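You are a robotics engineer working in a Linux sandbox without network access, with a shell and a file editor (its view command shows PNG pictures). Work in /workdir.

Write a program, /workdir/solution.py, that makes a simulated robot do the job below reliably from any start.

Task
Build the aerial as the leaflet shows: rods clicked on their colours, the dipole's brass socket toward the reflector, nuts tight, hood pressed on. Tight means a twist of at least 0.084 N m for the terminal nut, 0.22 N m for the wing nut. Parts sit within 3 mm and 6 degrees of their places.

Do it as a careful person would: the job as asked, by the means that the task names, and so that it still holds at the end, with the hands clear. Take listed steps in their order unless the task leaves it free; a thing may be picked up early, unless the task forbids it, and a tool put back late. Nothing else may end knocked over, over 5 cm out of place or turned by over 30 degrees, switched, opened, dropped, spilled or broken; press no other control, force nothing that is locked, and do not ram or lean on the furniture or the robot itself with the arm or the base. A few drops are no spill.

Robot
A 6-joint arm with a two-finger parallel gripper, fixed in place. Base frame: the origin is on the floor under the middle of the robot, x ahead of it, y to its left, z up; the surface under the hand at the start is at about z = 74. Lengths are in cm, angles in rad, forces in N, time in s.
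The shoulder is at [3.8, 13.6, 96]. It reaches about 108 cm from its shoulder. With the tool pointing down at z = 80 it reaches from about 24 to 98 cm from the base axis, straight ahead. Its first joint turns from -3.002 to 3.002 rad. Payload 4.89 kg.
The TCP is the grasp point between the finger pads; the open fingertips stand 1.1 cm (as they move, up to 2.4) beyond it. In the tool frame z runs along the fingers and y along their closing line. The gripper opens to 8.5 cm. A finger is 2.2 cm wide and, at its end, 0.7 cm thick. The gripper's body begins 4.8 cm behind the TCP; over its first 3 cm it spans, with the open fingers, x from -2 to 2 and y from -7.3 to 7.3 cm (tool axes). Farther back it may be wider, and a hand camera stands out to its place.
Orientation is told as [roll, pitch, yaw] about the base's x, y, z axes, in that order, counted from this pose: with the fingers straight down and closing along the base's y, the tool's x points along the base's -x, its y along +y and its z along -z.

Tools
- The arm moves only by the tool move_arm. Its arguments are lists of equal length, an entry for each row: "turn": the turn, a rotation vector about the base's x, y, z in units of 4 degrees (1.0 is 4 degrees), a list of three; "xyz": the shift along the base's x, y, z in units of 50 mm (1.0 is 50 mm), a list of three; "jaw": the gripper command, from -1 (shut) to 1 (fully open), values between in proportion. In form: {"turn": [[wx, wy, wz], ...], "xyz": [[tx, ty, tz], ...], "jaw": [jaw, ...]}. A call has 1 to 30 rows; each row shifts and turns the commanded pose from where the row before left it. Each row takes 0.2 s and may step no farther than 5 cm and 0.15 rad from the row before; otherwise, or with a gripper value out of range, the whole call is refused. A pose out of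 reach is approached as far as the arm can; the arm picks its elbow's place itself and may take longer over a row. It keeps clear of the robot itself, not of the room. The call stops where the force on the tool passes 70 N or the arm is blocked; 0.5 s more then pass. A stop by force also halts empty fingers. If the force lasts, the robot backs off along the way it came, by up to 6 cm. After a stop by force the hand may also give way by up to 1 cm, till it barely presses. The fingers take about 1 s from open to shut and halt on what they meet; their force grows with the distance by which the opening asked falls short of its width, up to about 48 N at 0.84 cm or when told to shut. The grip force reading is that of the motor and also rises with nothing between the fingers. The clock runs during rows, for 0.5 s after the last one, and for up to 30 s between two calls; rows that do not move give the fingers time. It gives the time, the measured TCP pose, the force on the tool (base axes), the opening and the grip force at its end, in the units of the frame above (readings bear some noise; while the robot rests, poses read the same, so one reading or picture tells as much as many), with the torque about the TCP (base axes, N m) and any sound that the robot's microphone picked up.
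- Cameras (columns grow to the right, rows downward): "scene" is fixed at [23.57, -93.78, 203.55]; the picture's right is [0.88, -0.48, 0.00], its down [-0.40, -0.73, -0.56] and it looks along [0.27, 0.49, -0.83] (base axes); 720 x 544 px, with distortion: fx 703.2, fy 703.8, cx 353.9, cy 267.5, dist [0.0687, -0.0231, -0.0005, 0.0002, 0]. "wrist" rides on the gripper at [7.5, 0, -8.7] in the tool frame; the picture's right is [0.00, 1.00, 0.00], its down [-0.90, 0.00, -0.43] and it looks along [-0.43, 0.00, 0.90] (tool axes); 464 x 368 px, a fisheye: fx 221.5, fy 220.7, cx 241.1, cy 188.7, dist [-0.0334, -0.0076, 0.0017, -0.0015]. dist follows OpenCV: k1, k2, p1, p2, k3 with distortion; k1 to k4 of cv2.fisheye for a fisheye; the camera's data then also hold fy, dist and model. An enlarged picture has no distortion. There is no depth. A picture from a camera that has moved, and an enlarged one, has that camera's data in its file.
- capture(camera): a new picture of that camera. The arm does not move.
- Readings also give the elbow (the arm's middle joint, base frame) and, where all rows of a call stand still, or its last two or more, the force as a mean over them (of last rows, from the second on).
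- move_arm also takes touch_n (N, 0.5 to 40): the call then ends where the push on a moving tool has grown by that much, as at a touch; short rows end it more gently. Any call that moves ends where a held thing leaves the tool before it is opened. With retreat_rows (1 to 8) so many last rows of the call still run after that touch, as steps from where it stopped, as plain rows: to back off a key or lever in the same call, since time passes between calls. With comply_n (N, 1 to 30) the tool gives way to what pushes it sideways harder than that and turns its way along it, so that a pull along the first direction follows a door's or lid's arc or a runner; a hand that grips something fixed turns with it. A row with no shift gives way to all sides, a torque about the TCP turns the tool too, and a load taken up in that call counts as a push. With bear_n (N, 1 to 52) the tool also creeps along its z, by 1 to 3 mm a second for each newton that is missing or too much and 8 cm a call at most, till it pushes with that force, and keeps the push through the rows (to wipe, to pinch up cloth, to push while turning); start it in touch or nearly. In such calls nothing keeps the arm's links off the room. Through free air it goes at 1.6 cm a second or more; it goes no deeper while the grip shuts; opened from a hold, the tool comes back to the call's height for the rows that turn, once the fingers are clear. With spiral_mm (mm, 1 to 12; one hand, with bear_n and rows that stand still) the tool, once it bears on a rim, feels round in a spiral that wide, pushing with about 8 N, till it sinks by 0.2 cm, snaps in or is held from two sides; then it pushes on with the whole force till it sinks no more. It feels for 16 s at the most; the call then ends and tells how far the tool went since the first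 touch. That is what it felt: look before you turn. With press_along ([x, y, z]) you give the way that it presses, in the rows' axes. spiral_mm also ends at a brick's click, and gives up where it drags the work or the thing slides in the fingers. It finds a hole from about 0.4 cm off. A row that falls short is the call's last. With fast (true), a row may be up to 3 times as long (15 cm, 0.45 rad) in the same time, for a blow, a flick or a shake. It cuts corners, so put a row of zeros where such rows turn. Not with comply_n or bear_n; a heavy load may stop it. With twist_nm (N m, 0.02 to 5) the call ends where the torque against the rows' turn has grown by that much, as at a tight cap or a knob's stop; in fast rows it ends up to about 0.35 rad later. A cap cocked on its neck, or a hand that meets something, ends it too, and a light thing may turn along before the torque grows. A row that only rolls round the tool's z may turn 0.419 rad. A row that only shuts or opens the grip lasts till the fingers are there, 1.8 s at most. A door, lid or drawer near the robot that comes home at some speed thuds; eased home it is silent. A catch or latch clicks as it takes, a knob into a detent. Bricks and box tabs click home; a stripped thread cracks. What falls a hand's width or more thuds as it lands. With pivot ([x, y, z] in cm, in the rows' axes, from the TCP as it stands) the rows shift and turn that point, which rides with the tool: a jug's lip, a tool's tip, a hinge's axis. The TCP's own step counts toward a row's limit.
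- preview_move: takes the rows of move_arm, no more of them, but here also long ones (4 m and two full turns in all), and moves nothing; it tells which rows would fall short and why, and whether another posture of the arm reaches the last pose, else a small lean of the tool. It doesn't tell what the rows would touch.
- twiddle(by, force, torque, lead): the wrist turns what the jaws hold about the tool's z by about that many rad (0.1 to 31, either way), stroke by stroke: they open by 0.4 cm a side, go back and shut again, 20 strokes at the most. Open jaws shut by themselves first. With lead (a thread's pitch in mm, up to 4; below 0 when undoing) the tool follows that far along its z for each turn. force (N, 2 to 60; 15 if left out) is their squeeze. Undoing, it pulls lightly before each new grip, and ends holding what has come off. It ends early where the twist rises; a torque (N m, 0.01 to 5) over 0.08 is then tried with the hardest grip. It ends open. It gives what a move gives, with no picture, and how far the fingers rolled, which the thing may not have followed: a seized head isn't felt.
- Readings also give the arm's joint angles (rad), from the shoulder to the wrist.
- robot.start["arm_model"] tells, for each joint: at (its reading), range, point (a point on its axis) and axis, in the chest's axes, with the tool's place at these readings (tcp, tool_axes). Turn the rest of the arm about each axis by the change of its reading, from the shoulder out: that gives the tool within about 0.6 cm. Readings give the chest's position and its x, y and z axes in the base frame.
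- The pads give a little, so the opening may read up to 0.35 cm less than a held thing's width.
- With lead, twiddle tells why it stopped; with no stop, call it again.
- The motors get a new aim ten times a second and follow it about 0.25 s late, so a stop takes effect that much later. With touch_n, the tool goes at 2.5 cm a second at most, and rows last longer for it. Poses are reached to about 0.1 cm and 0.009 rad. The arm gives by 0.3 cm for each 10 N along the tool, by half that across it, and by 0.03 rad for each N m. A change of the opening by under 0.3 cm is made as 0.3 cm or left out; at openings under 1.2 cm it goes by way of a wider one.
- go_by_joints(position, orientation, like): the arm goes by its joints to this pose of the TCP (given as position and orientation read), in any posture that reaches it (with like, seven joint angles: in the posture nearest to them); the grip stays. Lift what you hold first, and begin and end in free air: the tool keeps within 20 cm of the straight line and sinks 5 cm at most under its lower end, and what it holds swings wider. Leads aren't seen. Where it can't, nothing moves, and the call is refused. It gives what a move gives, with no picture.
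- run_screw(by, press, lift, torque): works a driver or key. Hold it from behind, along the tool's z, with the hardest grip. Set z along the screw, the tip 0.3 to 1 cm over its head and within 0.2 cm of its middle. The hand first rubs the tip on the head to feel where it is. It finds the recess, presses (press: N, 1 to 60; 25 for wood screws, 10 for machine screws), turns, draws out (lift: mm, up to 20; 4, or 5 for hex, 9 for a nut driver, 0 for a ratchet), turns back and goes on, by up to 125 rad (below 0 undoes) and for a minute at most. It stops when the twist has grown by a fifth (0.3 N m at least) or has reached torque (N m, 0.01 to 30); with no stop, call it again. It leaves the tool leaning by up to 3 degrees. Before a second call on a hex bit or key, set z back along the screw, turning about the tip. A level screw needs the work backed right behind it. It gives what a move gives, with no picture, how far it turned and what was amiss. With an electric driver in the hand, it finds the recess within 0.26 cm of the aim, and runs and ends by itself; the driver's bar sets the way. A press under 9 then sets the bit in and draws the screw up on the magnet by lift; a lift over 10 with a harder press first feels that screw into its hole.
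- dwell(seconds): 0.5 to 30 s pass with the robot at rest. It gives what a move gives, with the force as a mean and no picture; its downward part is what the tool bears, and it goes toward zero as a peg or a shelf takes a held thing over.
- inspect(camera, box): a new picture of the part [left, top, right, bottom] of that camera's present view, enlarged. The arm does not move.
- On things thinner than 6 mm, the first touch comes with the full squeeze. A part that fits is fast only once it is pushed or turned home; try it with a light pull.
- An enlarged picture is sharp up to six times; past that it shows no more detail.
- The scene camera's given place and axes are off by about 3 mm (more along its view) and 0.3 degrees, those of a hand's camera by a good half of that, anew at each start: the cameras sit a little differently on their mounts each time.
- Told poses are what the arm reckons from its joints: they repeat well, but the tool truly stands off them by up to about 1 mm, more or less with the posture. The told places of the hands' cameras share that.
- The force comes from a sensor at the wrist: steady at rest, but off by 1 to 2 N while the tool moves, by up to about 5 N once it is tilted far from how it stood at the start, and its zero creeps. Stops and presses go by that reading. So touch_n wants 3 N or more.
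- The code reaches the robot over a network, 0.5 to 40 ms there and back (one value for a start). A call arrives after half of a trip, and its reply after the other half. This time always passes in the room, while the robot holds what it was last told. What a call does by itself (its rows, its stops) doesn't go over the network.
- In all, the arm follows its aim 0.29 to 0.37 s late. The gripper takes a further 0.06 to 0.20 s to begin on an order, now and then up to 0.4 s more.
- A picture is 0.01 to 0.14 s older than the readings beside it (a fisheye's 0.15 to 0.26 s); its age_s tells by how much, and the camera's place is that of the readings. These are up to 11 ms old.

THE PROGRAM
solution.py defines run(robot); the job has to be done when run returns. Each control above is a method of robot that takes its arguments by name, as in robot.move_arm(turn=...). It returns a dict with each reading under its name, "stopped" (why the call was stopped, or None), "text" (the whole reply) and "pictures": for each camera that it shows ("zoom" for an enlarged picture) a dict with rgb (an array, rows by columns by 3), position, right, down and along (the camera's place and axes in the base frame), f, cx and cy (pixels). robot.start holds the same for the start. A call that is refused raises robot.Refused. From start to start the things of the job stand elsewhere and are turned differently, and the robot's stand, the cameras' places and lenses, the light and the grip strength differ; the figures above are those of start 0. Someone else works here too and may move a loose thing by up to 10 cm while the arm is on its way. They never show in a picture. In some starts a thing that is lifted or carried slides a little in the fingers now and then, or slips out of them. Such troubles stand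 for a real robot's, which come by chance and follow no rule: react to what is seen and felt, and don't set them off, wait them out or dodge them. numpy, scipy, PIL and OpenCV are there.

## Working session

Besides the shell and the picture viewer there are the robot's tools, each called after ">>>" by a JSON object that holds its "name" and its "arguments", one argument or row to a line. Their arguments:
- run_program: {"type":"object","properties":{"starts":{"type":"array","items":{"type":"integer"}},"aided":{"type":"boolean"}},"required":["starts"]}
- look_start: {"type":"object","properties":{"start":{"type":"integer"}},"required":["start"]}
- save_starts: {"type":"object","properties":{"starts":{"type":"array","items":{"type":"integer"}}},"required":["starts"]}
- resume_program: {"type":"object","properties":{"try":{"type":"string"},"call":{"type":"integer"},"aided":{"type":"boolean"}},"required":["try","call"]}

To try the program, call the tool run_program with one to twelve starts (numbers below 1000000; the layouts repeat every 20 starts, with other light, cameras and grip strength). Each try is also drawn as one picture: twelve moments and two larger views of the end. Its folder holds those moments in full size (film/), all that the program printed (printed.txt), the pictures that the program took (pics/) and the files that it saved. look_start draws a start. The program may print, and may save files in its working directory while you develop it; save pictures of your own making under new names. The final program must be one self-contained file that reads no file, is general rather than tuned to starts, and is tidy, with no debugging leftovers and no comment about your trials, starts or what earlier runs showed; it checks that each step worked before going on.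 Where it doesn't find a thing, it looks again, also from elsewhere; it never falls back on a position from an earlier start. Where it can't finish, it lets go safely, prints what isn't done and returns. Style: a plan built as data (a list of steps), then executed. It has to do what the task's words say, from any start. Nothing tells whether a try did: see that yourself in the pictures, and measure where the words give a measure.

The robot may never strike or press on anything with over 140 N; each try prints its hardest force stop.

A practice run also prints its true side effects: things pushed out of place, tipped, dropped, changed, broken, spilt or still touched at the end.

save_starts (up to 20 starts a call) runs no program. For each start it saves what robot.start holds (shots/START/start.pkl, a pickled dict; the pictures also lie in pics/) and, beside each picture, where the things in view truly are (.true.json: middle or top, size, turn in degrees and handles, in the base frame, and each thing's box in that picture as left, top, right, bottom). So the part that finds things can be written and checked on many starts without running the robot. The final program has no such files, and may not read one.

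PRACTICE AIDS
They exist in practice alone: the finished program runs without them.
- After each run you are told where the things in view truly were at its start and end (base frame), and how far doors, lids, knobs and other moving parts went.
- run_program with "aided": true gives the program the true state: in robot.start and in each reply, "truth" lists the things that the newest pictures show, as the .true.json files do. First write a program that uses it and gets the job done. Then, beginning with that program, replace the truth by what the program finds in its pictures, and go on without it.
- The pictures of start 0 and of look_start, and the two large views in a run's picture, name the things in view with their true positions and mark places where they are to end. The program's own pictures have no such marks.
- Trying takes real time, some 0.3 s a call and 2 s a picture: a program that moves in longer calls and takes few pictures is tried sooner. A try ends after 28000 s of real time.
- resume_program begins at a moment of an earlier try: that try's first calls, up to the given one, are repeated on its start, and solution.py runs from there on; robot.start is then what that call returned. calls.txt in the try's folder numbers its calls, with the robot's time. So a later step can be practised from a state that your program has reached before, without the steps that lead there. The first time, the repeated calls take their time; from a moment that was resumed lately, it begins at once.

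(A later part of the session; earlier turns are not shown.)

View /workdir/runs/004_start0/pics/001_zoom.png

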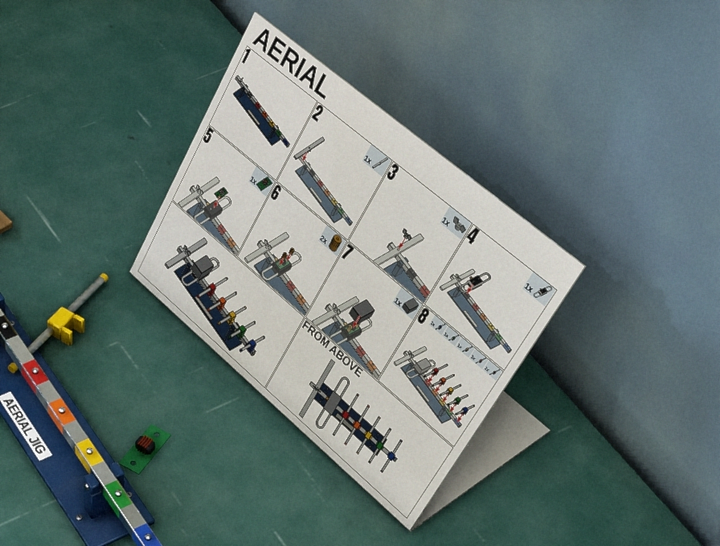

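View /workdir/runs/004_start0/pics/007_zoom.png

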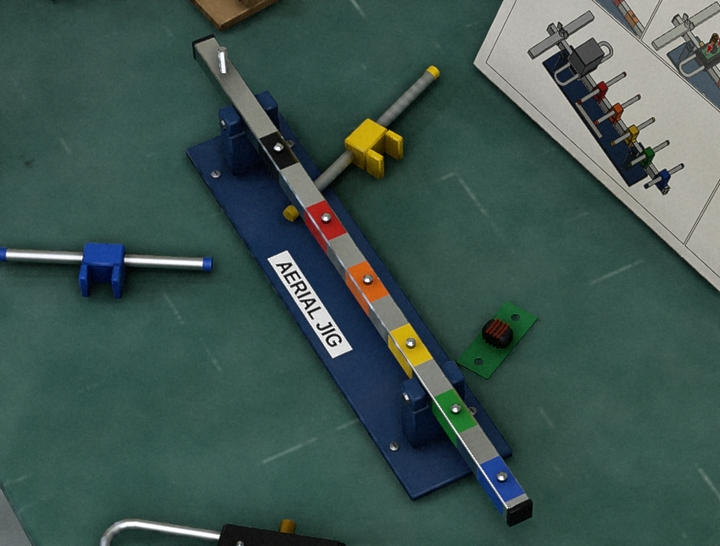

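View /workdir/runs/004_start0/pics/008_zoom.png

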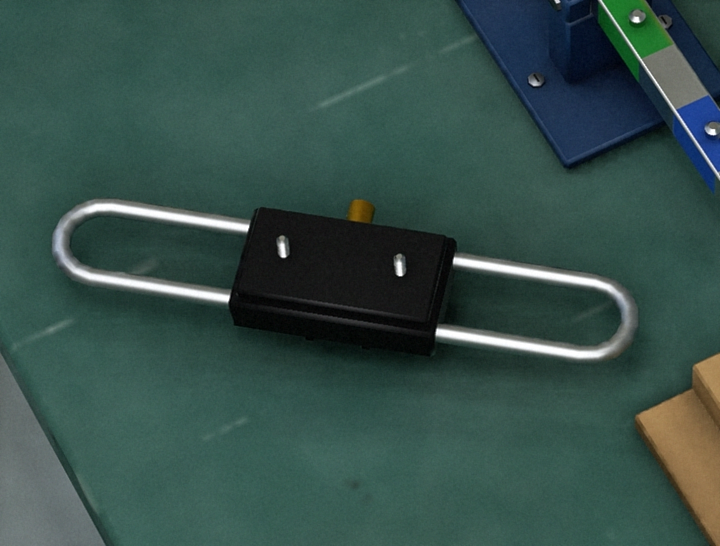

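View /workdir/runs/004_start0/pics/009_zoom.png

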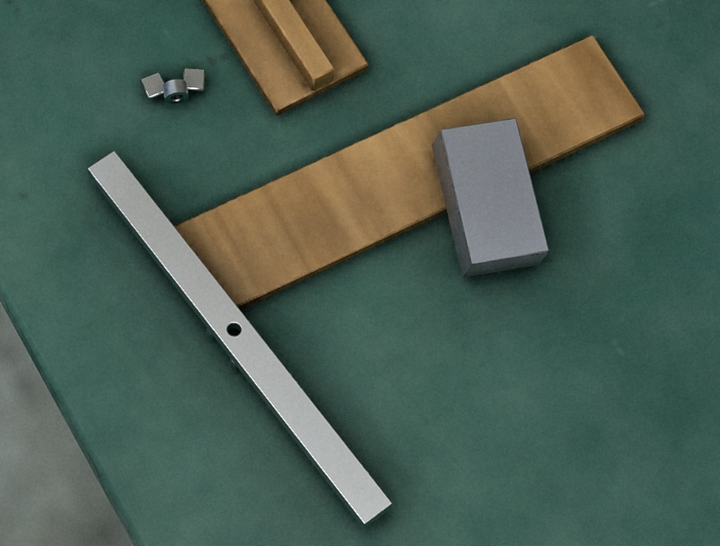

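View /workdir/runs/004_start0/pics/010_zoom.png

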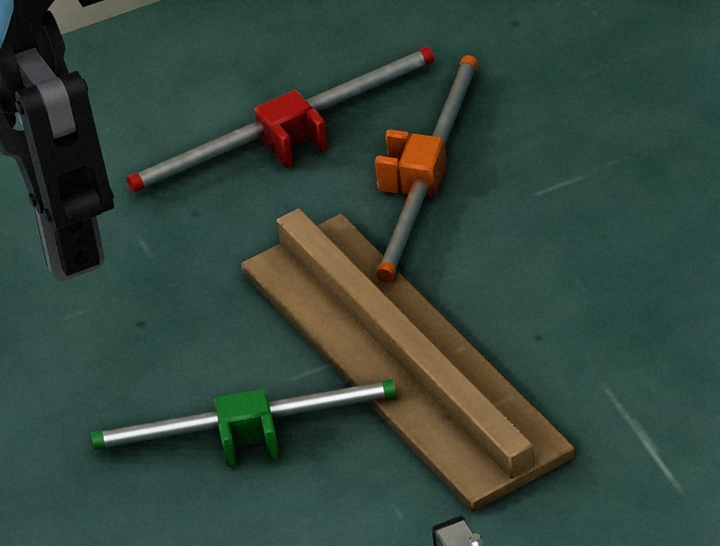

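View /workdir/runs/004_start0/film.png

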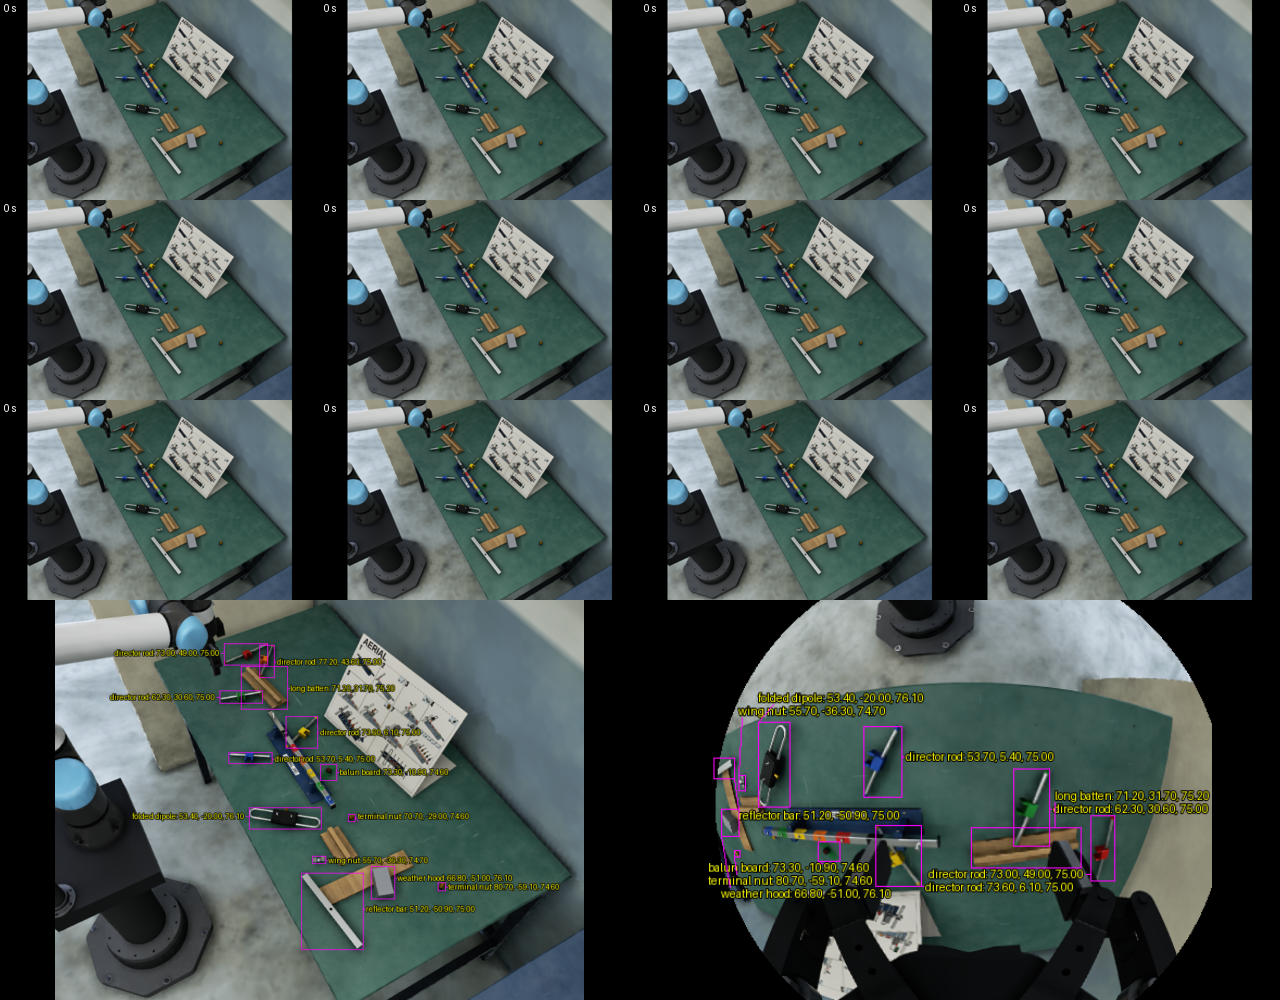

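View /workdir/runs/004_start0/pics/004_zoom.png

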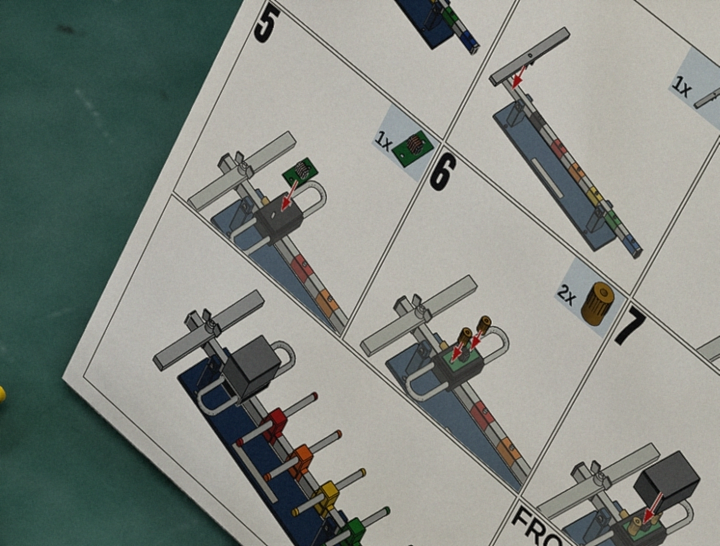

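View /workdir/runs/004_start0/pics/005_zoom.png

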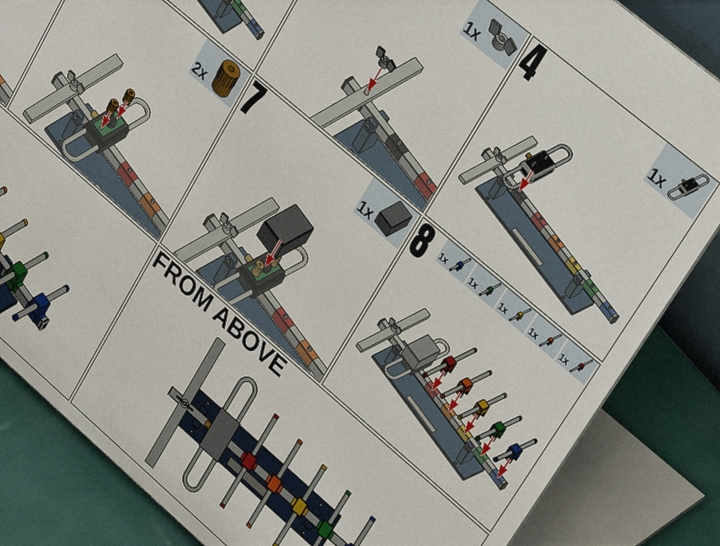

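```bash
cd /workdir; mkdir -p dev tmp; cat > dev/mont.py <<'EOF'
import cv2,sys,numpy as np
def mont(files,cols,scale,out,labels=None):
    ims=[]
    for i,f in enumerate(files):
        im=cv2.imread(f) if isinstance(f,str) else f
        im=cv2.resize(im,None,fx=scale,fy=scale,interpolation=cv2.INTER_AREA if scale<1 else cv2.INTER_CUBIC)
        lab=labels[i] if labels else (f.split('/')[-3]+'/'+f.split('/')[-1] if isinstance(f,str) and f.count('/')>1 else str(i))
        cv2.putText(im,lab,(3,14),0,0.45,(0,255,255),1)
        ims.append(im)
    h=max(i.shape[0] for i in ims);w=max(i.shape[1] for i in ims)
    rows=(len(ims)+cols-1)//cols
    M=np.zeros((rows*h,cols*w,3),np.uint8)
    for i,im in enumerate(ims):
        M[i//cols*h:i//cols*h+im.shape[0],i%cols*w:i%cols*w+im.shape[1]]=im
    cv2.imwrite(out,M)
if __name__=='__main__':
    mont(sys.argv[4:],int(sys.argv[2]),float(sys.argv[3]),sys.argv[1])
EOF
python3 dev/mont.py tmp/m1.png 3 0.85 $(for i in 2 3 4 5 6 7; do echo shots/$i/pics/000_scene.png; done)
python3 dev/mont.py tmp/m2.png 3 0.85 $(for i in 8 9 10 11 12 13; do echo shots/$i/pics/000_scene.png; done)
python3 dev/mont.py tmp/m3.png 3 0.85 $(for i in 14 15 16 17 18 19; do echo shots/$i/pics/000_scene.png; done)
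python3 - <<'EOF'
import json,pickle,os
for s in range(20):
    d=pickle.load(open(f'shots/{s}/start.pkl','rb'))
    p=d['pictures']['scene'];w=d['pictures']['wrist']
    print('---',s,d['position'],d['orientation'],'scene',p['position'],p['f'],p['rgb'].shape,'wrist',w['f'],w['cx'],w['cy'],w['rgb'].shape,w['position']-d['position'],w['along'],d['chest position'])
    f=f'shots/{s}/pics/000_scene.true.json'
    if os.path.exists(f):
        for t in json.load(open(f))['things']:
            print('   ',t['name'],t['centre'],t['size'],t['yaw'],t['tilt'],t['foot_top_z'])
EOF
```

```text
--- 0 [51.95, 20.86, 102.52] [0.0, 0.0, 0.0] scene [ 23.57 -93.78 203.55] 703.2 (544, 720, 3) wrist 221.5 241.1 188.7 (368, 464, 3) [-7.48 -0.08  8.65] [ 4.301e-01  8.000e-04 -9.028e-01] [-0.01, 0.0, 96.0]
    reflector bar [51.2, -50.9, 75.0] [1.8, 24.0, 2.0] -173.0 0 [74.0, 76.0]
    balun board [73.3, -10.9, 74.6] [2.4, 5.8, 1.3] -63.0 0 [74.0, 75.3]
    wing nut [55.7, -36.3, 74.7] [3.7, 1.4, 1.7] 161.0 90 [74.0, 75.4]
    folded dipole [53.4, -20.0, 76.1] [5.2, 21.7, 4.3] -129.0 0 [74.0, 78.3]
    terminal nut [80.7, -59.1, 74.6] [1.3, 1.3, 1.7] -151.0 90 [74.0, 75.3]
    terminal nut [70.7, -29.0, 74.6] [1.3, 1.3, 1.7] -158.0 90 [74.0, 75.3]
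    weather hood [66.8, -51.0, 76.1] [4.2, 7.4, 2.9] 162.0 10 [74.0, 78.2]
    director rod [73.0, 49.0, 75.0] [2.0, 17.6, 3.0] 93.0 90 [74.0, 76.0]
    director rod [77.2, 43.6, 75.0] [2.0, 16.6, 3.0] 49.0 90 [73.8, 76.2]
    director rod [73.6, 6.1, 75.0] [2.0, 15.6, 3.0] 92.0 90 [74.0, 76.0]
    director rod [62.3, 30.6, 75.0] [2.0, 14.6, 3.0] 163.0 90 [73.8, 76.2]
    director rod [53.7, 5.4, 75.0] [2.0, 13.6, 3.0] 56.0 90 [74.0, 76.0]
    long batten [71.2, 31.7, 75.2] [20.5, 6.0, 2.4] -82.0 0 [74.0, 76.4]
--- 1 [38.97, 22.72, 109.08] [0.0, -0.002, -0.001] scene [ 81.37 -83.28 175.21] 730.1 (544, 720, 3) wrist 221.5 241.1 188.7 (368, 464, 3) [-7.46  0.06  8.64] [ 0.4338  0.0013 -0.901 ] [0.0, -0.0, 96.0]
    reflector bar [56.2, 22.6, 75.0] [1.8, 24.0, 2.0] 34.0 0 [74.0, 76.0]
    balun board [41.8, 13.5, 74.6] [2.4, 5.8, 1.3] 137.0 0 [74.0, 75.3]
    wing nut [82.6, -4.4, 74.7] [3.7, 1.4, 1.7] -1.0 90 [74.0, 75.4]
    folded dipole [83.2, 12.7, 76.1] [5.2, 21.7, 4.3] -136.0 0 [74.0, 78.3]
    terminal nut [38.7, 8.8, 74.6] [1.3, 1.3, 1.7] -73.0 90 [74.0, 75.3]
    terminal nut [58.8, -1.4, 74.6] [1.3, 1.3, 1.7] 3.0 90 [74.0, 75.3]
    weather hood [66.3, -17.2, 75.9] [4.2, 7.4, 2.9] -45.0 12 [74.0, 77.7]
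    director rod [32.4, 52.3, 75.0] [2.0, 17.6, 3.0] 99.0 90 [74.0, 76.0]
    director rod [7.3, 65.4, 75.0] [2.0, 16.6, 3.0] 107.0 90 [73.8, 76.3]
    director rod [36.4, 18.6, 75.0] [2.0, 15.6, 3.0] 152.0 90 [74.0, 76.0]
    director rod [4.6, 53.9, 75.0] [2.0, 14.6, 3.0] -142.0 90 [74.0, 76.0]
    director rod [24.7, 32.4, 75.0] [2.0, 13.6, 3.0] -71.0 90 [74.0, 76.0]
    short batten [62.1, 5.5, 75.2] [11.0, 6.0, 2.4] -45.0 0 [74.0, 76.4]
--- 2 [59.94, 12.72, 106.44] [0.0, 0.0, -0.002] scene [  4.91 -62.9  164.8 ] 588.5 (544, 720, 3) wrist 221.5 241.1 188.7 (368, 464, 3) [-7.54  0.11  8.66] [ 0.4311 -0.001  -0.9023] [0.0, -0.0, 95.97]
    reflector bar [43.0, -41.6, 75.0] [1.8, 24.0, 2.0] -178.0 0 [74.0, 76.0]
    balun board [86.3, -29.4, 74.6] [2.4, 5.8, 1.3] -153.0 0 [74.0, 75.3]
    wing nut [47.5, -22.8, 74.7] [3.7, 1.4, 1.7] 133.0 90 [74.0, 75.4]
    folded dipole [62.4, -31.6, 76.1] [5.2, 21.7, 4.3] 40.0 0 [74.0, 78.3]
    terminal nut [49.4, -29.5, 74.6] [1.3, 1.3, 1.7] -51.0 90 [74.0, 75.3]
    terminal nut [51.7, -10.0, 74.6] [1.3, 1.3, 1.7] 105.0 90 [74.0, 75.3]
    weather hood [61.4, -55.3, 75.4] [4.2, 7.4, 2.9] 109.0 0 [74.0, 76.9]
    director rod [46.5, 13.1, 75.0] [2.0, 17.6, 3.0] -90.0 90 [74.0, 76.0]
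    director rod [44.7, 24.5, 75.0] [2.0, 16.6, 3.0] -93.0 90 [74.0, 76.0]
    director rod [62.1, 18.4, 75.0] [2.0, 15.6, 3.0] 147.0 90 [74.0, 76.0]
    director rod [54.1, 3.3, 75.0] [2.0, 14.6, 3.0] -151.0 90 [74.0, 76.0]
    director rod [61.8, 45.3, 75.0] [2.0, 13.6, 3.0] -125.0 90 [74.0, 76.0]
    leaflet [84.4, 4.0, 87.3] [42.0, 19.3, 26.5] -84.0 0 [74.0, 100.5]
    long batten [55.9, 28.6, 75.2] [20.5, 6.0, 2.4] -86.0 0 [74.0, 76.4]
--- 3 [54.75, -32.57, 105.21] [0.0, -0.001, 0.0] scene [ 29.96  92.6  153.5 ] 489.6 (544, 720, 3) wrist 221.5 241.1 188.7 (368, 464, 3) [-7.46 -0.05  8.65] [ 4.289e-01  3.000e-04 -9.034e-01] [0.02, -0.01, 96.0]
    reflector bar [58.3, -15.3, 75.0] [1.8, 24.0, 2.0] 1.0 0 [74.0, 76.0]
    balun board [64.2, -18.2, 74.6] [2.4, 5.8, 1.3] 103.0 0 [74.0, 75.3]
    wing nut [96.2, -26.6, 74.7] [3.7, 1.4, 1.7] -54.0 90 [74.0, 75.4]
    folded dipole [89.4, 10.0, 76.1] [5.2, 21.7, 4.3] -4.0 0 [74.0, 78.3]
    terminal nut [95.5, 5.7, 74.6] [1.3, 1.3, 1.7] 45.0 90 [74.0, 75.3]
    terminal nut [89.7, -5.0, 74.6] [1.3, 1.3, 1.7] -137.0 90 [74.0, 75.3]
    weather hood [75.9, -27.8, 76.2] [4.2, 7.4, 2.9] 38.0 0 [74.8, 77.7]
    director rod [66.9, 23.4, 75.0] [2.0, 17.6, 3.0] -60.0 90 [74.0, 76.0]
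    director rod [89.2, 34.4, 75.0] [2.0, 16.6, 3.0] 165.0 90 [74.0, 76.0]
    director rod [79.6, 24.7, 75.6] [2.0, 15.6, 3.0] -24.0 90 [74.6, 76.6]
    director rod [63.6, 69.6, 75.0] [2.0, 14.6, 3.0] 92.0 90 [74.0, 76.0]
    director rod [67.2, 37.2, 75.0] [2.0, 13.6, 3.0] -104.0 90 [74.0, 76.0]
    narrow board [77.3, -25.8, 74.4] [5.6, 27.0, 0.8] -93.0 0 [74.0, 74.8]
    short batten [77.8, -10.0, 75.2] [11.0, 6.0, 2.4] -90.0 0 [74.0, 76.4]
--- 4 [63.7, -7.96, 108.92] [-0.002, -0.002, 0.0] scene [  15.25 -103.04  146.01] 513.1 (544, 720, 3) wrist 221.5 241.1 188.7 (368, 464, 3) [-7.6   0.03  8.6 ] [ 4.312e-01  6.000e-04 -9.023e-01] [0.01, 0.0, 95.99]
    reflector bar [39.8, -60.2, 75.0] [1.8, 24.0, 2.0] 167.0 0 [74.0, 76.0]
    balun board [65.0, -30.9, 74.6] [2.4, 5.8, 1.3] -80.0 0 [74.0, 75.3]
    wing nut [40.5, -24.6, 74.7] [3.7, 1.4, 1.7] 86.0 90 [74.0, 75.4]
    folded dipole [56.1, -60.1, 76.1] [5.2, 21.7, 4.3] 78.0 0 [74.0, 78.3]
    terminal nut [63.7, -14.6, 74.6] [1.3, 1.3, 1.7] -151.0 90 [74.0, 75.3]
    terminal nut [73.4, -39.0, 74.6] [1.3, 1.3, 1.7] 24.0 90 [74.0, 75.3]
    weather hood [63.0, -22.1, 75.8] [4.2, 7.4, 2.9] 123.0 5 [74.0, 77.6]
    director rod [43.4, 18.4, 75.0] [2.0, 17.6, 3.0] -138.0 90 [74.0, 76.0]
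    director rod [53.9, 42.4, 75.0] [2.0, 16.6, 3.0] 125.0 90 [74.0, 76.0]
    director rod [43.9, -13.7, 75.0] [2.0, 15.6, 3.0] 175.0 90 [74.0, 76.0]
    director rod [65.7, 14.5, 75.0] [2.0, 14.6, 3.0] 171.0 90 [74.0, 76.0]
    director rod [37.2, 2.9, 75.0] [2.0, 13.6, 3.0] -33.0 90 [74.0, 76.0]
    leaflet [85.9, 2.2, 87.3] [42.0, 19.3, 26.5] -83.0 0 [74.0, 100.5]
--- 5 [35.34, -31.65, 111.18] [0.0, 0.0, 0.0] scene [ 28.74 -69.47 196.98] 730.1 (544, 720, 3) wrist 221.5 241.1 188.7 (368, 464, 3) [-7.6   0.02  8.61] [ 0.4313  0.0014 -0.9022] [-0.01, -0.01, 96.0]
    reflector bar [69.0, 24.5, 75.6] [1.8, 24.0, 2.0] -67.0 0 [74.6, 76.6]
    balun board [59.0, 6.6, 74.6] [2.4, 5.8, 1.3] 42.0 0 [74.0, 75.3]
    wing nut [72.7, 0.1, 74.7] [3.7, 1.4, 1.7] -92.0 90 [74.0, 75.4]
    folded dipole [81.5, -12.7, 76.3] [5.2, 21.7, 4.3] 96.0 5 [73.1, 79.4]
    terminal nut [61.0, -9.5, 74.6] [1.3, 1.3, 1.7] 165.0 90 [74.0, 75.3]
    terminal nut [55.6, -2.6, 74.6] [1.3, 1.3, 1.7] -134.0 90 [74.0, 75.3]
    weather hood [77.2, -32.5, 75.4] [4.2, 7.4, 2.9] 118.0 0 [74.0, 76.9]
    director rod [59.9, 35.7, 75.0] [2.0, 17.6, 3.0] -113.0 90 [74.0, 76.0]
    director rod [53.3, 51.2, 75.0] [2.0, 16.6, 3.0] -21.0 90 [74.0, 76.0]
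    director rod [86.4, 19.8, 75.0] [2.0, 15.6, 3.0] 173.0 90 [74.0, 76.0]
    director rod [78.8, 53.9, 75.0] [2.0, 14.6, 3.0] -62.0 90 [74.0, 76.0]
    director rod [68.6, 67.8, 75.0] [2.0, 13.6, 3.0] 88.0 90 [74.0, 76.0]
--- 6 [45.87, -24.18, 111.43] [0.0, -0.002, 0.0] scene [ 28.16  57.94 168.69] 445.2 (544, 720, 3) wrist 221.5 241.1 188.7 (368, 464, 3) [-7.61  0.01  8.61] [ 4.306e-01  1.000e-04 -9.025e-01] [-0.01, -0.02, 95.99]
    reflector bar [59.6, -38.6, 75.9] [1.8, 24.0, 2.0] 71.0 10 [72.8, 78.9]
    balun board [46.4, -60.9, 74.6] [2.4, 5.8, 1.3] -74.0 0 [74.0, 75.3]
    wing nut [48.0, -47.3, 74.7] [3.7, 1.4, 1.7] 178.0 90 [74.0, 75.4]
    folded dipole [45.7, -19.2, 76.1] [5.2, 21.7, 4.3] 152.0 0 [74.0, 78.3]
    terminal nut [70.0, -55.1, 75.4] [1.3, 1.3, 1.7] -37.0 90 [74.8, 76.1]
    terminal nut [39.8, -40.5, 74.6] [1.3, 1.3, 1.7] 95.0 90 [74.0, 75.3]
    weather hood [72.4, -64.8, 75.4] [4.2, 7.4, 2.9] 9.0 0 [74.0, 76.9]
    director rod [49.0, 2.6, 75.0] [2.0, 17.6, 3.0] -53.0 90 [74.0, 76.0]
    director rod [48.8, 37.1, 75.0] [2.0, 16.6, 3.0] 60.0 90 [74.0, 76.0]
    director rod [67.4, 12.5, 75.0] [2.0, 15.6, 3.0] 124.0 90 [74.0, 76.0]
    director rod [72.3, 2.5, 75.0] [2.0, 14.6, 3.0] 125.0 90 [74.0, 76.0]
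    director rod [58.0, 28.1, 76.7] [2.0, 13.6, 3.0] -85.0 0 [75.2, 78.2]
    short batten [62.1, -39.6, 75.2] [11.0, 6.0, 2.4] -114.0 0 [74.0, 76.4]
--- 7 [56.84, 3.71, 109.41] [0.002, 0.002, 0.0] scene [-25.49  44.4  163.02] 527.7 (544, 720, 3) wrist 221.5 241.1 188.7 (368, 464, 3) [-7.42 -0.03  8.65] [ 0.4296  0.001  -0.903 ] [0.0, 0.01, 96.0]
    reflector bar [60.5, 21.7, 75.6] [1.8, 24.0, 2.0] -172.0 0 [74.6, 76.6]
    balun board [77.8, -11.6, 75.2] [2.4, 5.8, 1.3] -142.0 24 [74.0, 76.4]
    wing nut [94.1, -4.6, 74.7] [3.7, 1.4, 1.7] -43.0 90 [74.0, 75.4]
    folded dipole [94.9, 14.7, 76.1] [5.2, 21.7, 4.3] -173.0 0 [74.0, 78.3]
    terminal nut [92.1, -8.0, 74.6] [1.3, 1.3, 1.7] -138.0 90 [74.0, 75.3]
    terminal nut [62.1, -3.4, 74.6] [1.3, 1.3, 1.7] 158.0 90 [74.0, 75.3]
    weather hood [69.3, -7.0, 75.4] [4.2, 7.4, 2.9] -102.0 0 [74.0, 76.9]
    director rod [46.1, 28.4, 75.0] [2.0, 17.6, 3.0] -73.0 90 [74.0, 76.0]
    director rod [16.8, 62.6, 75.0] [2.0, 16.6, 3.0] 161.0 90 [74.0, 76.0]
    director rod [54.9, 44.8, 75.0] [2.0, 15.6, 3.0] -12.0 90 [74.0, 76.0]
    director rod [43.1, 62.0, 75.0] [2.0, 14.6, 3.0] 126.0 90 [74.0, 76.0]
    director rod [37.3, 36.2, 75.0] [2.0, 13.6, 3.0] -25.0 90 [74.0, 76.0]
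    short batten [76.2, 5.5, 75.2] [11.0, 6.0, 2.4] -45.0 0 [74.0, 76.4]
--- 8 [23.61, -36.46, 110.35] [0.0, 0.0, 0.0] scene [-11.52 -87.81 145.84] 594.4 (544, 720, 3) wrist 221.5 241.1 188.7 (368, 464, 3) [-7.61  0.01  8.66] [ 4.317e-01  5.000e-04 -9.020e-01] [-0.0, 0.02, 96.0]
    reflector bar [69.6, -50.8, 75.0] [1.8, 24.0, 2.0] 57.0 0 [74.0, 76.0]
    balun board [54.3, -62.5, 75.1] [2.4, 5.8, 1.3] 130.0 11 [74.0, 76.2]
    wing nut [61.0, -62.0, 74.7] [3.7, 1.4, 1.7] 50.0 90 [74.0, 75.4]
    folded dipole [45.1, -18.7, 76.1] [5.2, 21.7, 4.3] 145.0 0 [74.0, 78.3]
    terminal nut [35.9, -43.4, 74.6] [1.3, 1.3, 1.7] -121.0 90 [74.0, 75.3]
    terminal nut [37.5, -48.7, 74.6] [1.3, 1.3, 1.7] 175.0 90 [74.0, 75.3]
    weather hood [37.2, -65.7, 75.4] [4.2, 7.4, 2.9] -15.0 0 [74.0, 76.9]
    director rod [68.6, -4.2, 75.0] [2.0, 17.6, 3.0] 21.0 90 [74.0, 76.0]
    director rod [50.3, 35.0, 75.0] [2.0, 16.6, 3.0] 121.0 90 [74.0, 76.0]
    director rod [58.5, 20.9, 75.0] [2.0, 15.6, 3.0] 48.0 90 [73.8, 76.2]
    director rod [47.0, 2.2, 75.0] [2.0, 14.6, 3.0] 91.0 90 [74.0, 76.0]
    director rod [42.4, 21.7, 75.0] [2.0, 13.6, 3.0] -131.0 90 [73.8, 76.3]
--- 9 [37.52, -40.01, 105.0] [0.0, 0.002, 0.0] scene [ 23.35  40.96 174.56] 501.4 (544, 720, 3) wrist 221.5 241.1 188.7 (368, 464, 3) [-7.54  0.07  8.66] [ 4.287e-01  7.000e-04 -9.034e-01] [-0.02, -0.01, 95.99]
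    reflector bar [72.1, -20.4, 75.0] [1.8, 24.0, 2.0] 118.0 0 [74.0, 76.0]
    balun board [75.0, -32.6, 74.6] [2.4, 5.8, 1.3] 165.0 0 [74.0, 75.3]
    wing nut [54.9, -32.7, 74.7] [3.7, 1.4, 1.7] -26.0 90 [74.0, 75.4]
    folded dipole [56.7, -45.4, 76.4] [5.2, 21.7, 4.3] 120.0 46 [71.5, 81.3]
    terminal nut [81.7, -37.4, 74.6] [1.3, 1.3, 1.7] 139.0 90 [74.0, 75.3]
    terminal nut [68.7, -58.3, 74.6] [1.3, 1.3, 1.7] -47.0 90 [74.0, 75.3]
    weather hood [74.0, -60.1, 75.4] [4.2, 7.4, 2.9] 180.0 0 [74.0, 76.9]
    director rod [63.5, 11.0, 75.0] [2.0, 17.6, 3.0] -84.0 90 [74.0, 76.0]
    director rod [63.2, 37.1, 75.0] [2.0, 16.6, 3.0] -55.0 90 [74.0, 76.0]
    director rod [77.2, 25.3, 75.0] [2.0, 15.6, 3.0] -18.0 90 [74.0, 76.0]
    director rod [71.8, -2.3, 75.0] [2.0, 14.6, 3.0] 65.0 90 [74.0, 76.0]
    director rod [61.8, 27.3, 75.0] [2.0, 13.6, 3.0] 162.0 90 [73.9, 76.2]
    short batten [64.8, -40.8, 75.2] [11.0, 6.0, 2.4] -93.0 0 [74.0, 76.4]
    narrow board [63.3, -51.9, 74.4] [5.6, 27.0, 0.8] -90.0 0 [74.0, 74.8]
--- 10 [30.42, -39.73, 101.57] [0.002, 0.004, -0.002] scene [ 29.6  -93.47 155.38] 614.7 (544, 720, 3) wrist 221.5 241.1 188.7 (368, 464, 3) [-7.53  0.09  8.62] [ 0.428   0.001  -0.9038] [-0.0, 0.01, 95.99]
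    reflector bar [70.2, -53.8, 75.0] [1.8, 24.0, 2.0] 177.0 0 [74.0, 76.0]
    balun board [64.3, -26.0, 74.6] [2.4, 5.8, 1.3] 159.0 0 [74.0, 75.3]
    wing nut [35.7, -24.4, 74.7] [3.7, 1.4, 1.7] -30.0 90 [74.0, 75.4]
    folded dipole [47.1, -45.4, 76.8] [5.2, 21.7, 4.3] -91.0 19 [72.9, 80.7]
    terminal nut [46.1, -27.4, 74.6] [1.3, 1.3, 1.7] -110.0 90 [74.0, 75.3]
    terminal nut [48.9, -22.4, 74.6] [1.3, 1.3, 1.7] -17.0 90 [74.0, 75.3]
    weather hood [68.8, -13.8, 75.4] [4.2, 7.4, 2.9] 132.0 0 [74.0, 76.9]
    director rod [46.2, 5.1, 75.0] [2.0, 17.6, 3.0] 0.0 90 [74.0, 76.0]
    director rod [68.7, 22.0, 75.0] [2.0, 16.6, 3.0] 146.0 90 [74.0, 76.0]
    director rod [64.6, 1.1, 75.0] [2.0, 15.6, 3.0] 149.0 90 [74.0, 76.0]
    director rod [58.7, 38.6, 75.0] [2.0, 14.6, 3.0] -82.0 90 [74.0, 76.0]
    director rod [37.4, 0.8, 75.0] [2.0, 13.6, 3.0] 170.0 90 [74.0, 76.0]
    short batten [50.9, -39.0, 75.2] [11.0, 6.0, 2.4] -89.0 0 [74.0, 76.4]
    narrow board [53.3, -51.8, 74.4] [5.6, 27.0, 0.8] -90.0 0 [74.0, 74.8]
--- 11 [28.97, -49.33, 110.48] [0.0, 0.0, 0.0] scene [ 33.21  54.95 172.31] 504.1 (544, 720, 3) wrist 221.5 241.1 188.7 (368, 464, 3) [-7.47 -0.11  8.64] [ 4.294e-01 -9.000e-04 -9.031e-01] [-0.01, -0.01, 95.99]
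--- 12 [29.4, -39.64, 108.45] [0.0, 0.002, 0.004] scene [ 12.7   67.42 200.03] 683.9 (544, 720, 3) wrist 221.5 241.1 188.7 (368, 464, 3) [-7.6  -0.09  8.62] [ 4.290e-01  9.000e-04 -9.033e-01] [0.02, -0.02, 96.01]
--- 13 [54.22, -0.32, 110.81] [0.002, 0.0, 0.0] scene [ 16.64 -65.41 178.62] 505.1 (544, 720, 3) wrist 221.5 241.1 188.7 (368, 464, 3) [-7.44  0.06  8.61] [ 4.306e-01 -2.000e-04 -9.026e-01] [-0.01, -0.01, 95.99]
--- 14 [54.39, 26.76, 104.15] [0.0, -0.001, 0.002] scene [ 66.29 -58.71 147.05] 675.7 (544, 720, 3) wrist 221.5 241.1 188.7 (368, 464, 3) [-7.61 -0.1   8.64] [ 0.4321 -0.0012 -0.9019] [0.0, -0.01, 96.0]
    reflector bar [57.3, 30.7, 75.5] [1.8, 24.0, 2.0] 109.0 8 [72.8, 78.1]
    balun board [77.9, -8.9, 74.6] [2.4, 5.8, 1.3] 151.0 0 [74.0, 75.3]
    wing nut [51.7, 15.1, 74.7] [3.7, 1.4, 1.7] 104.0 90 [74.0, 75.4]
    folded dipole [68.7, 5.9, 76.3] [5.2, 21.7, 4.3] 175.0 49 [71.5, 81.2]
    terminal nut [81.1, 32.2, 74.6] [1.3, 1.3, 1.7] 86.0 90 [74.0, 75.3]
    terminal nut [66.0, 25.2, 75.2] [1.3, 1.3, 1.7] -85.0 90 [74.6, 75.9]
    weather hood [104.0, 10.3, 75.9] [4.2, 7.4, 2.9] -23.0 13 [74.0, 77.7]
    director rod [38.1, 64.2, 76.7] [2.0, 17.6, 3.0] -45.0 0 [75.2, 78.2]
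    director rod [37.4, 34.0, 75.0] [2.0, 16.6, 3.0] 34.0 90 [74.0, 76.0]
    director rod [46.9, 54.1, 75.0] [2.0, 15.6, 3.0] 32.0 90 [74.0, 76.0]
    director rod [37.4, 75.3, 75.0] [2.0, 14.6, 3.0] 100.0 90 [73.8, 76.2]
    director rod [21.9, 69.1, 75.0] [2.0, 13.6, 3.0] 166.0 90 [74.0, 76.0]
    short batten [75.5, 11.5, 75.2] [11.0, 6.0, 2.4] -44.0 0 [74.0, 76.4]
    leaflet [79.5, 57.8, 87.3] [42.0, 19.3, 26.5] -37.0 0 [74.0, 100.5]
--- 15 [48.14, -0.27, 101.46] [0.0, 0.0, 0.0] scene [-12.83 -65.46 156.  ] 617.4 (544, 720, 3) wrist 221.5 241.1 188.7 (368, 464, 3) [-7.5   0.1   8.62] [ 4.293e-01  4.000e-04 -9.032e-01] [0.02, -0.0, 95.99]
    reflector bar [45.0, -6.9, 75.0] [1.8, 24.0, 2.0] 79.0 0 [74.0, 76.0]
    balun board [31.7, -55.9, 75.2] [2.4, 5.8, 1.3] -1.0 11 [74.0, 76.4]
    wing nut [43.4, -54.6, 74.7] [3.7, 1.4, 1.7] 126.0 90 [74.0, 75.4]
    folded dipole [40.3, -24.5, 76.1] [5.2, 21.7, 4.3] 77.0 0 [74.0, 78.3]
    terminal nut [54.8, -61.8, 74.6] [1.3, 1.3, 1.7] -136.0 90 [74.0, 75.3]
    terminal nut [63.3, -59.2, 74.6] [1.3, 1.3, 1.7] -130.0 90 [74.0, 75.3]
    weather hood [73.3, -37.0, 75.4] [4.2, 7.4, 2.9] -91.0 0 [74.0, 76.9]
    director rod [32.6, 20.1, 75.5] [2.0, 17.6, 3.0] -157.0 180 [74.0, 77.0]
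    director rod [37.3, 37.8, 75.1] [2.0, 16.6, 3.0] 125.0 90 [73.5, 76.6]
    director rod [39.1, 16.5, 76.7] [2.0, 15.6, 3.0] -81.0 0 [75.2, 78.2]
    director rod [57.3, 4.9, 75.0] [2.0, 14.6, 3.0] 40.0 90 [74.0, 76.0]
    director rod [33.6, 12.0, 75.0] [2.0, 13.6, 3.0] -85.0 90 [74.0, 76.0]
    leaflet [80.2, -2.3, 87.3] [42.0, 19.3, 26.5] -106.0 0 [74.0, 100.5]
    long batten [37.6, 25.4, 75.2] [20.5, 6.0, 2.4] -81.0 0 [74.0, 76.4]
    short batten [45.1, -34.9, 75.2] [11.0, 6.0, 2.4] -87.0 0 [74.0, 76.4]
--- 16 [42.44, -48.08, 104.73] [0.0, 0.0, 0.0] scene [ -63.44 -103.07  164.13] 730.1 (544, 720, 3) wrist 221.5 241.1 188.7 (368, 464, 3) [-7.44 -0.03  8.65] [ 4.293e-01 -6.000e-04 -9.032e-01] [0.0, -0.0, 96.02]
--- 17 [41.67, -12.43, 110.52] [0.0, -0.002, 0.0] scene [  5.53 -75.44 160.05] 610.0 (544, 720, 3) wrist 221.5 241.1 188.7 (368, 464, 3) [-7.49 -0.08  8.62] [ 4.312e-01 -1.000e-04 -9.023e-01] [-0.0, 0.0, 96.02]
    reflector bar [40.9, -5.1, 75.0] [1.8, 24.0, 2.0] -22.0 0 [74.0, 76.0]
    balun board [57.5, -58.2, 74.6] [2.4, 5.8, 1.3] -38.0 0 [74.0, 75.3]
    wing nut [38.5, -23.0, 74.7] [3.7, 1.4, 1.7] -119.0 90 [74.0, 75.4]
    folded dipole [44.9, -38.8, 77.3] [5.2, 21.7, 4.3] -87.0 0 [75.2, 79.5]
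    terminal nut [39.8, -54.0, 74.6] [1.3, 1.3, 1.7] -166.0 90 [74.0, 75.3]
    terminal nut [59.6, -37.7, 74.6] [1.3, 1.3, 1.7] -4.0 90 [74.0, 75.3]
    weather hood [65.1, -29.2, 75.4] [4.2, 7.4, 2.9] 69.0 0 [74.0, 76.9]
    director rod [60.1, 2.5, 75.0] [2.0, 17.6, 3.0] 59.0 90 [74.0, 76.0]
    director rod [35.0, 47.7, 75.0] [2.0, 16.6, 3.0] 77.0 90 [74.0, 76.0]
    director rod [41.6, 22.5, 75.0] [2.0, 15.6, 3.0] 163.0 90 [74.0, 76.0]
    director rod [57.8, 24.7, 75.0] [2.0, 14.6, 3.0] -20.0 90 [74.0, 76.0]
    director rod [55.0, 39.8, 75.0] [2.0, 13.6, 3.0] 1.0 90 [74.0, 76.0]
    short batten [44.8, -36.5, 75.2] [11.0, 6.0, 2.4] -87.0 0 [74.0, 76.4]
--- 18 [23.91, -43.24, 107.71] [0.0, 0.0, 0.0] scene [  34.52 -120.41  184.02] 692.5 (544, 720, 3) wrist 221.5 241.1 188.7 (368, 464, 3) [-7.68 -0.02  8.62] [ 4.311e-01 -9.000e-04 -9.023e-01] [-0.01, 0.01, 96.01]
--- 19 [29.56, -32.14, 107.01] [0.0, 0.0, -0.002] scene [ 36.82 -86.42 174.14] 473.9 (544, 720, 3) wrist 221.5 241.1 188.7 (368, 464, 3) [-7.64  0.01  8.61] [ 4.307e-01  7.000e-04 -9.025e-01] [-0.01, 0.01, 95.99]
    reflector bar [44.9, -39.1, 76.2] [1.8, 24.0, 2.0] -87.0 0 [75.2, 77.2]
    balun board [38.0, -19.3, 74.6] [2.4, 5.8, 1.3] 88.0 0 [74.0, 75.3]
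    wing nut [61.2, -61.7, 75.5] [3.7, 1.4, 1.7] 115.0 90 [74.8, 76.2]
    folded dipole [42.3, -62.5, 76.1] [5.2, 21.7, 4.3] -30.0 0 [74.0, 78.3]
    terminal nut [46.9, -16.8, 74.6] [1.3, 1.3, 1.7] 144.0 90 [74.0, 75.3]
    terminal nut [62.9, -27.1, 74.6] [1.3, 1.3, 1.7] -2.0 90 [74.0, 75.3]
    weather hood [70.8, -52.5, 75.9] [4.2, 7.4, 2.9] 108.0 11 [74.0, 77.9]
    director rod [68.5, 19.0, 75.0] [2.0, 17.6, 3.0] 9.0 90 [73.8, 76.2]
    director rod [57.6, 40.3, 75.0] [2.0, 16.6, 3.0] 63.0 90 [73.8, 76.2]
    director rod [59.0, 11.5, 75.0] [2.0, 15.6, 3.0] -96.0 90 [74.0, 76.0]
    director rod [45.3, -5.0, 75.0] [2.0, 14.6, 3.0] -137.0 90 [74.0, 76.0]
    director rod [63.2, -5.4, 75.0] [2.0, 13.6, 3.0] 1.0 90 [74.0, 76.0]
    short batten [45.1, -43.1, 75.2] [11.0, 6.0, 2.4] -87.0 0 [74.0, 76.4]
```

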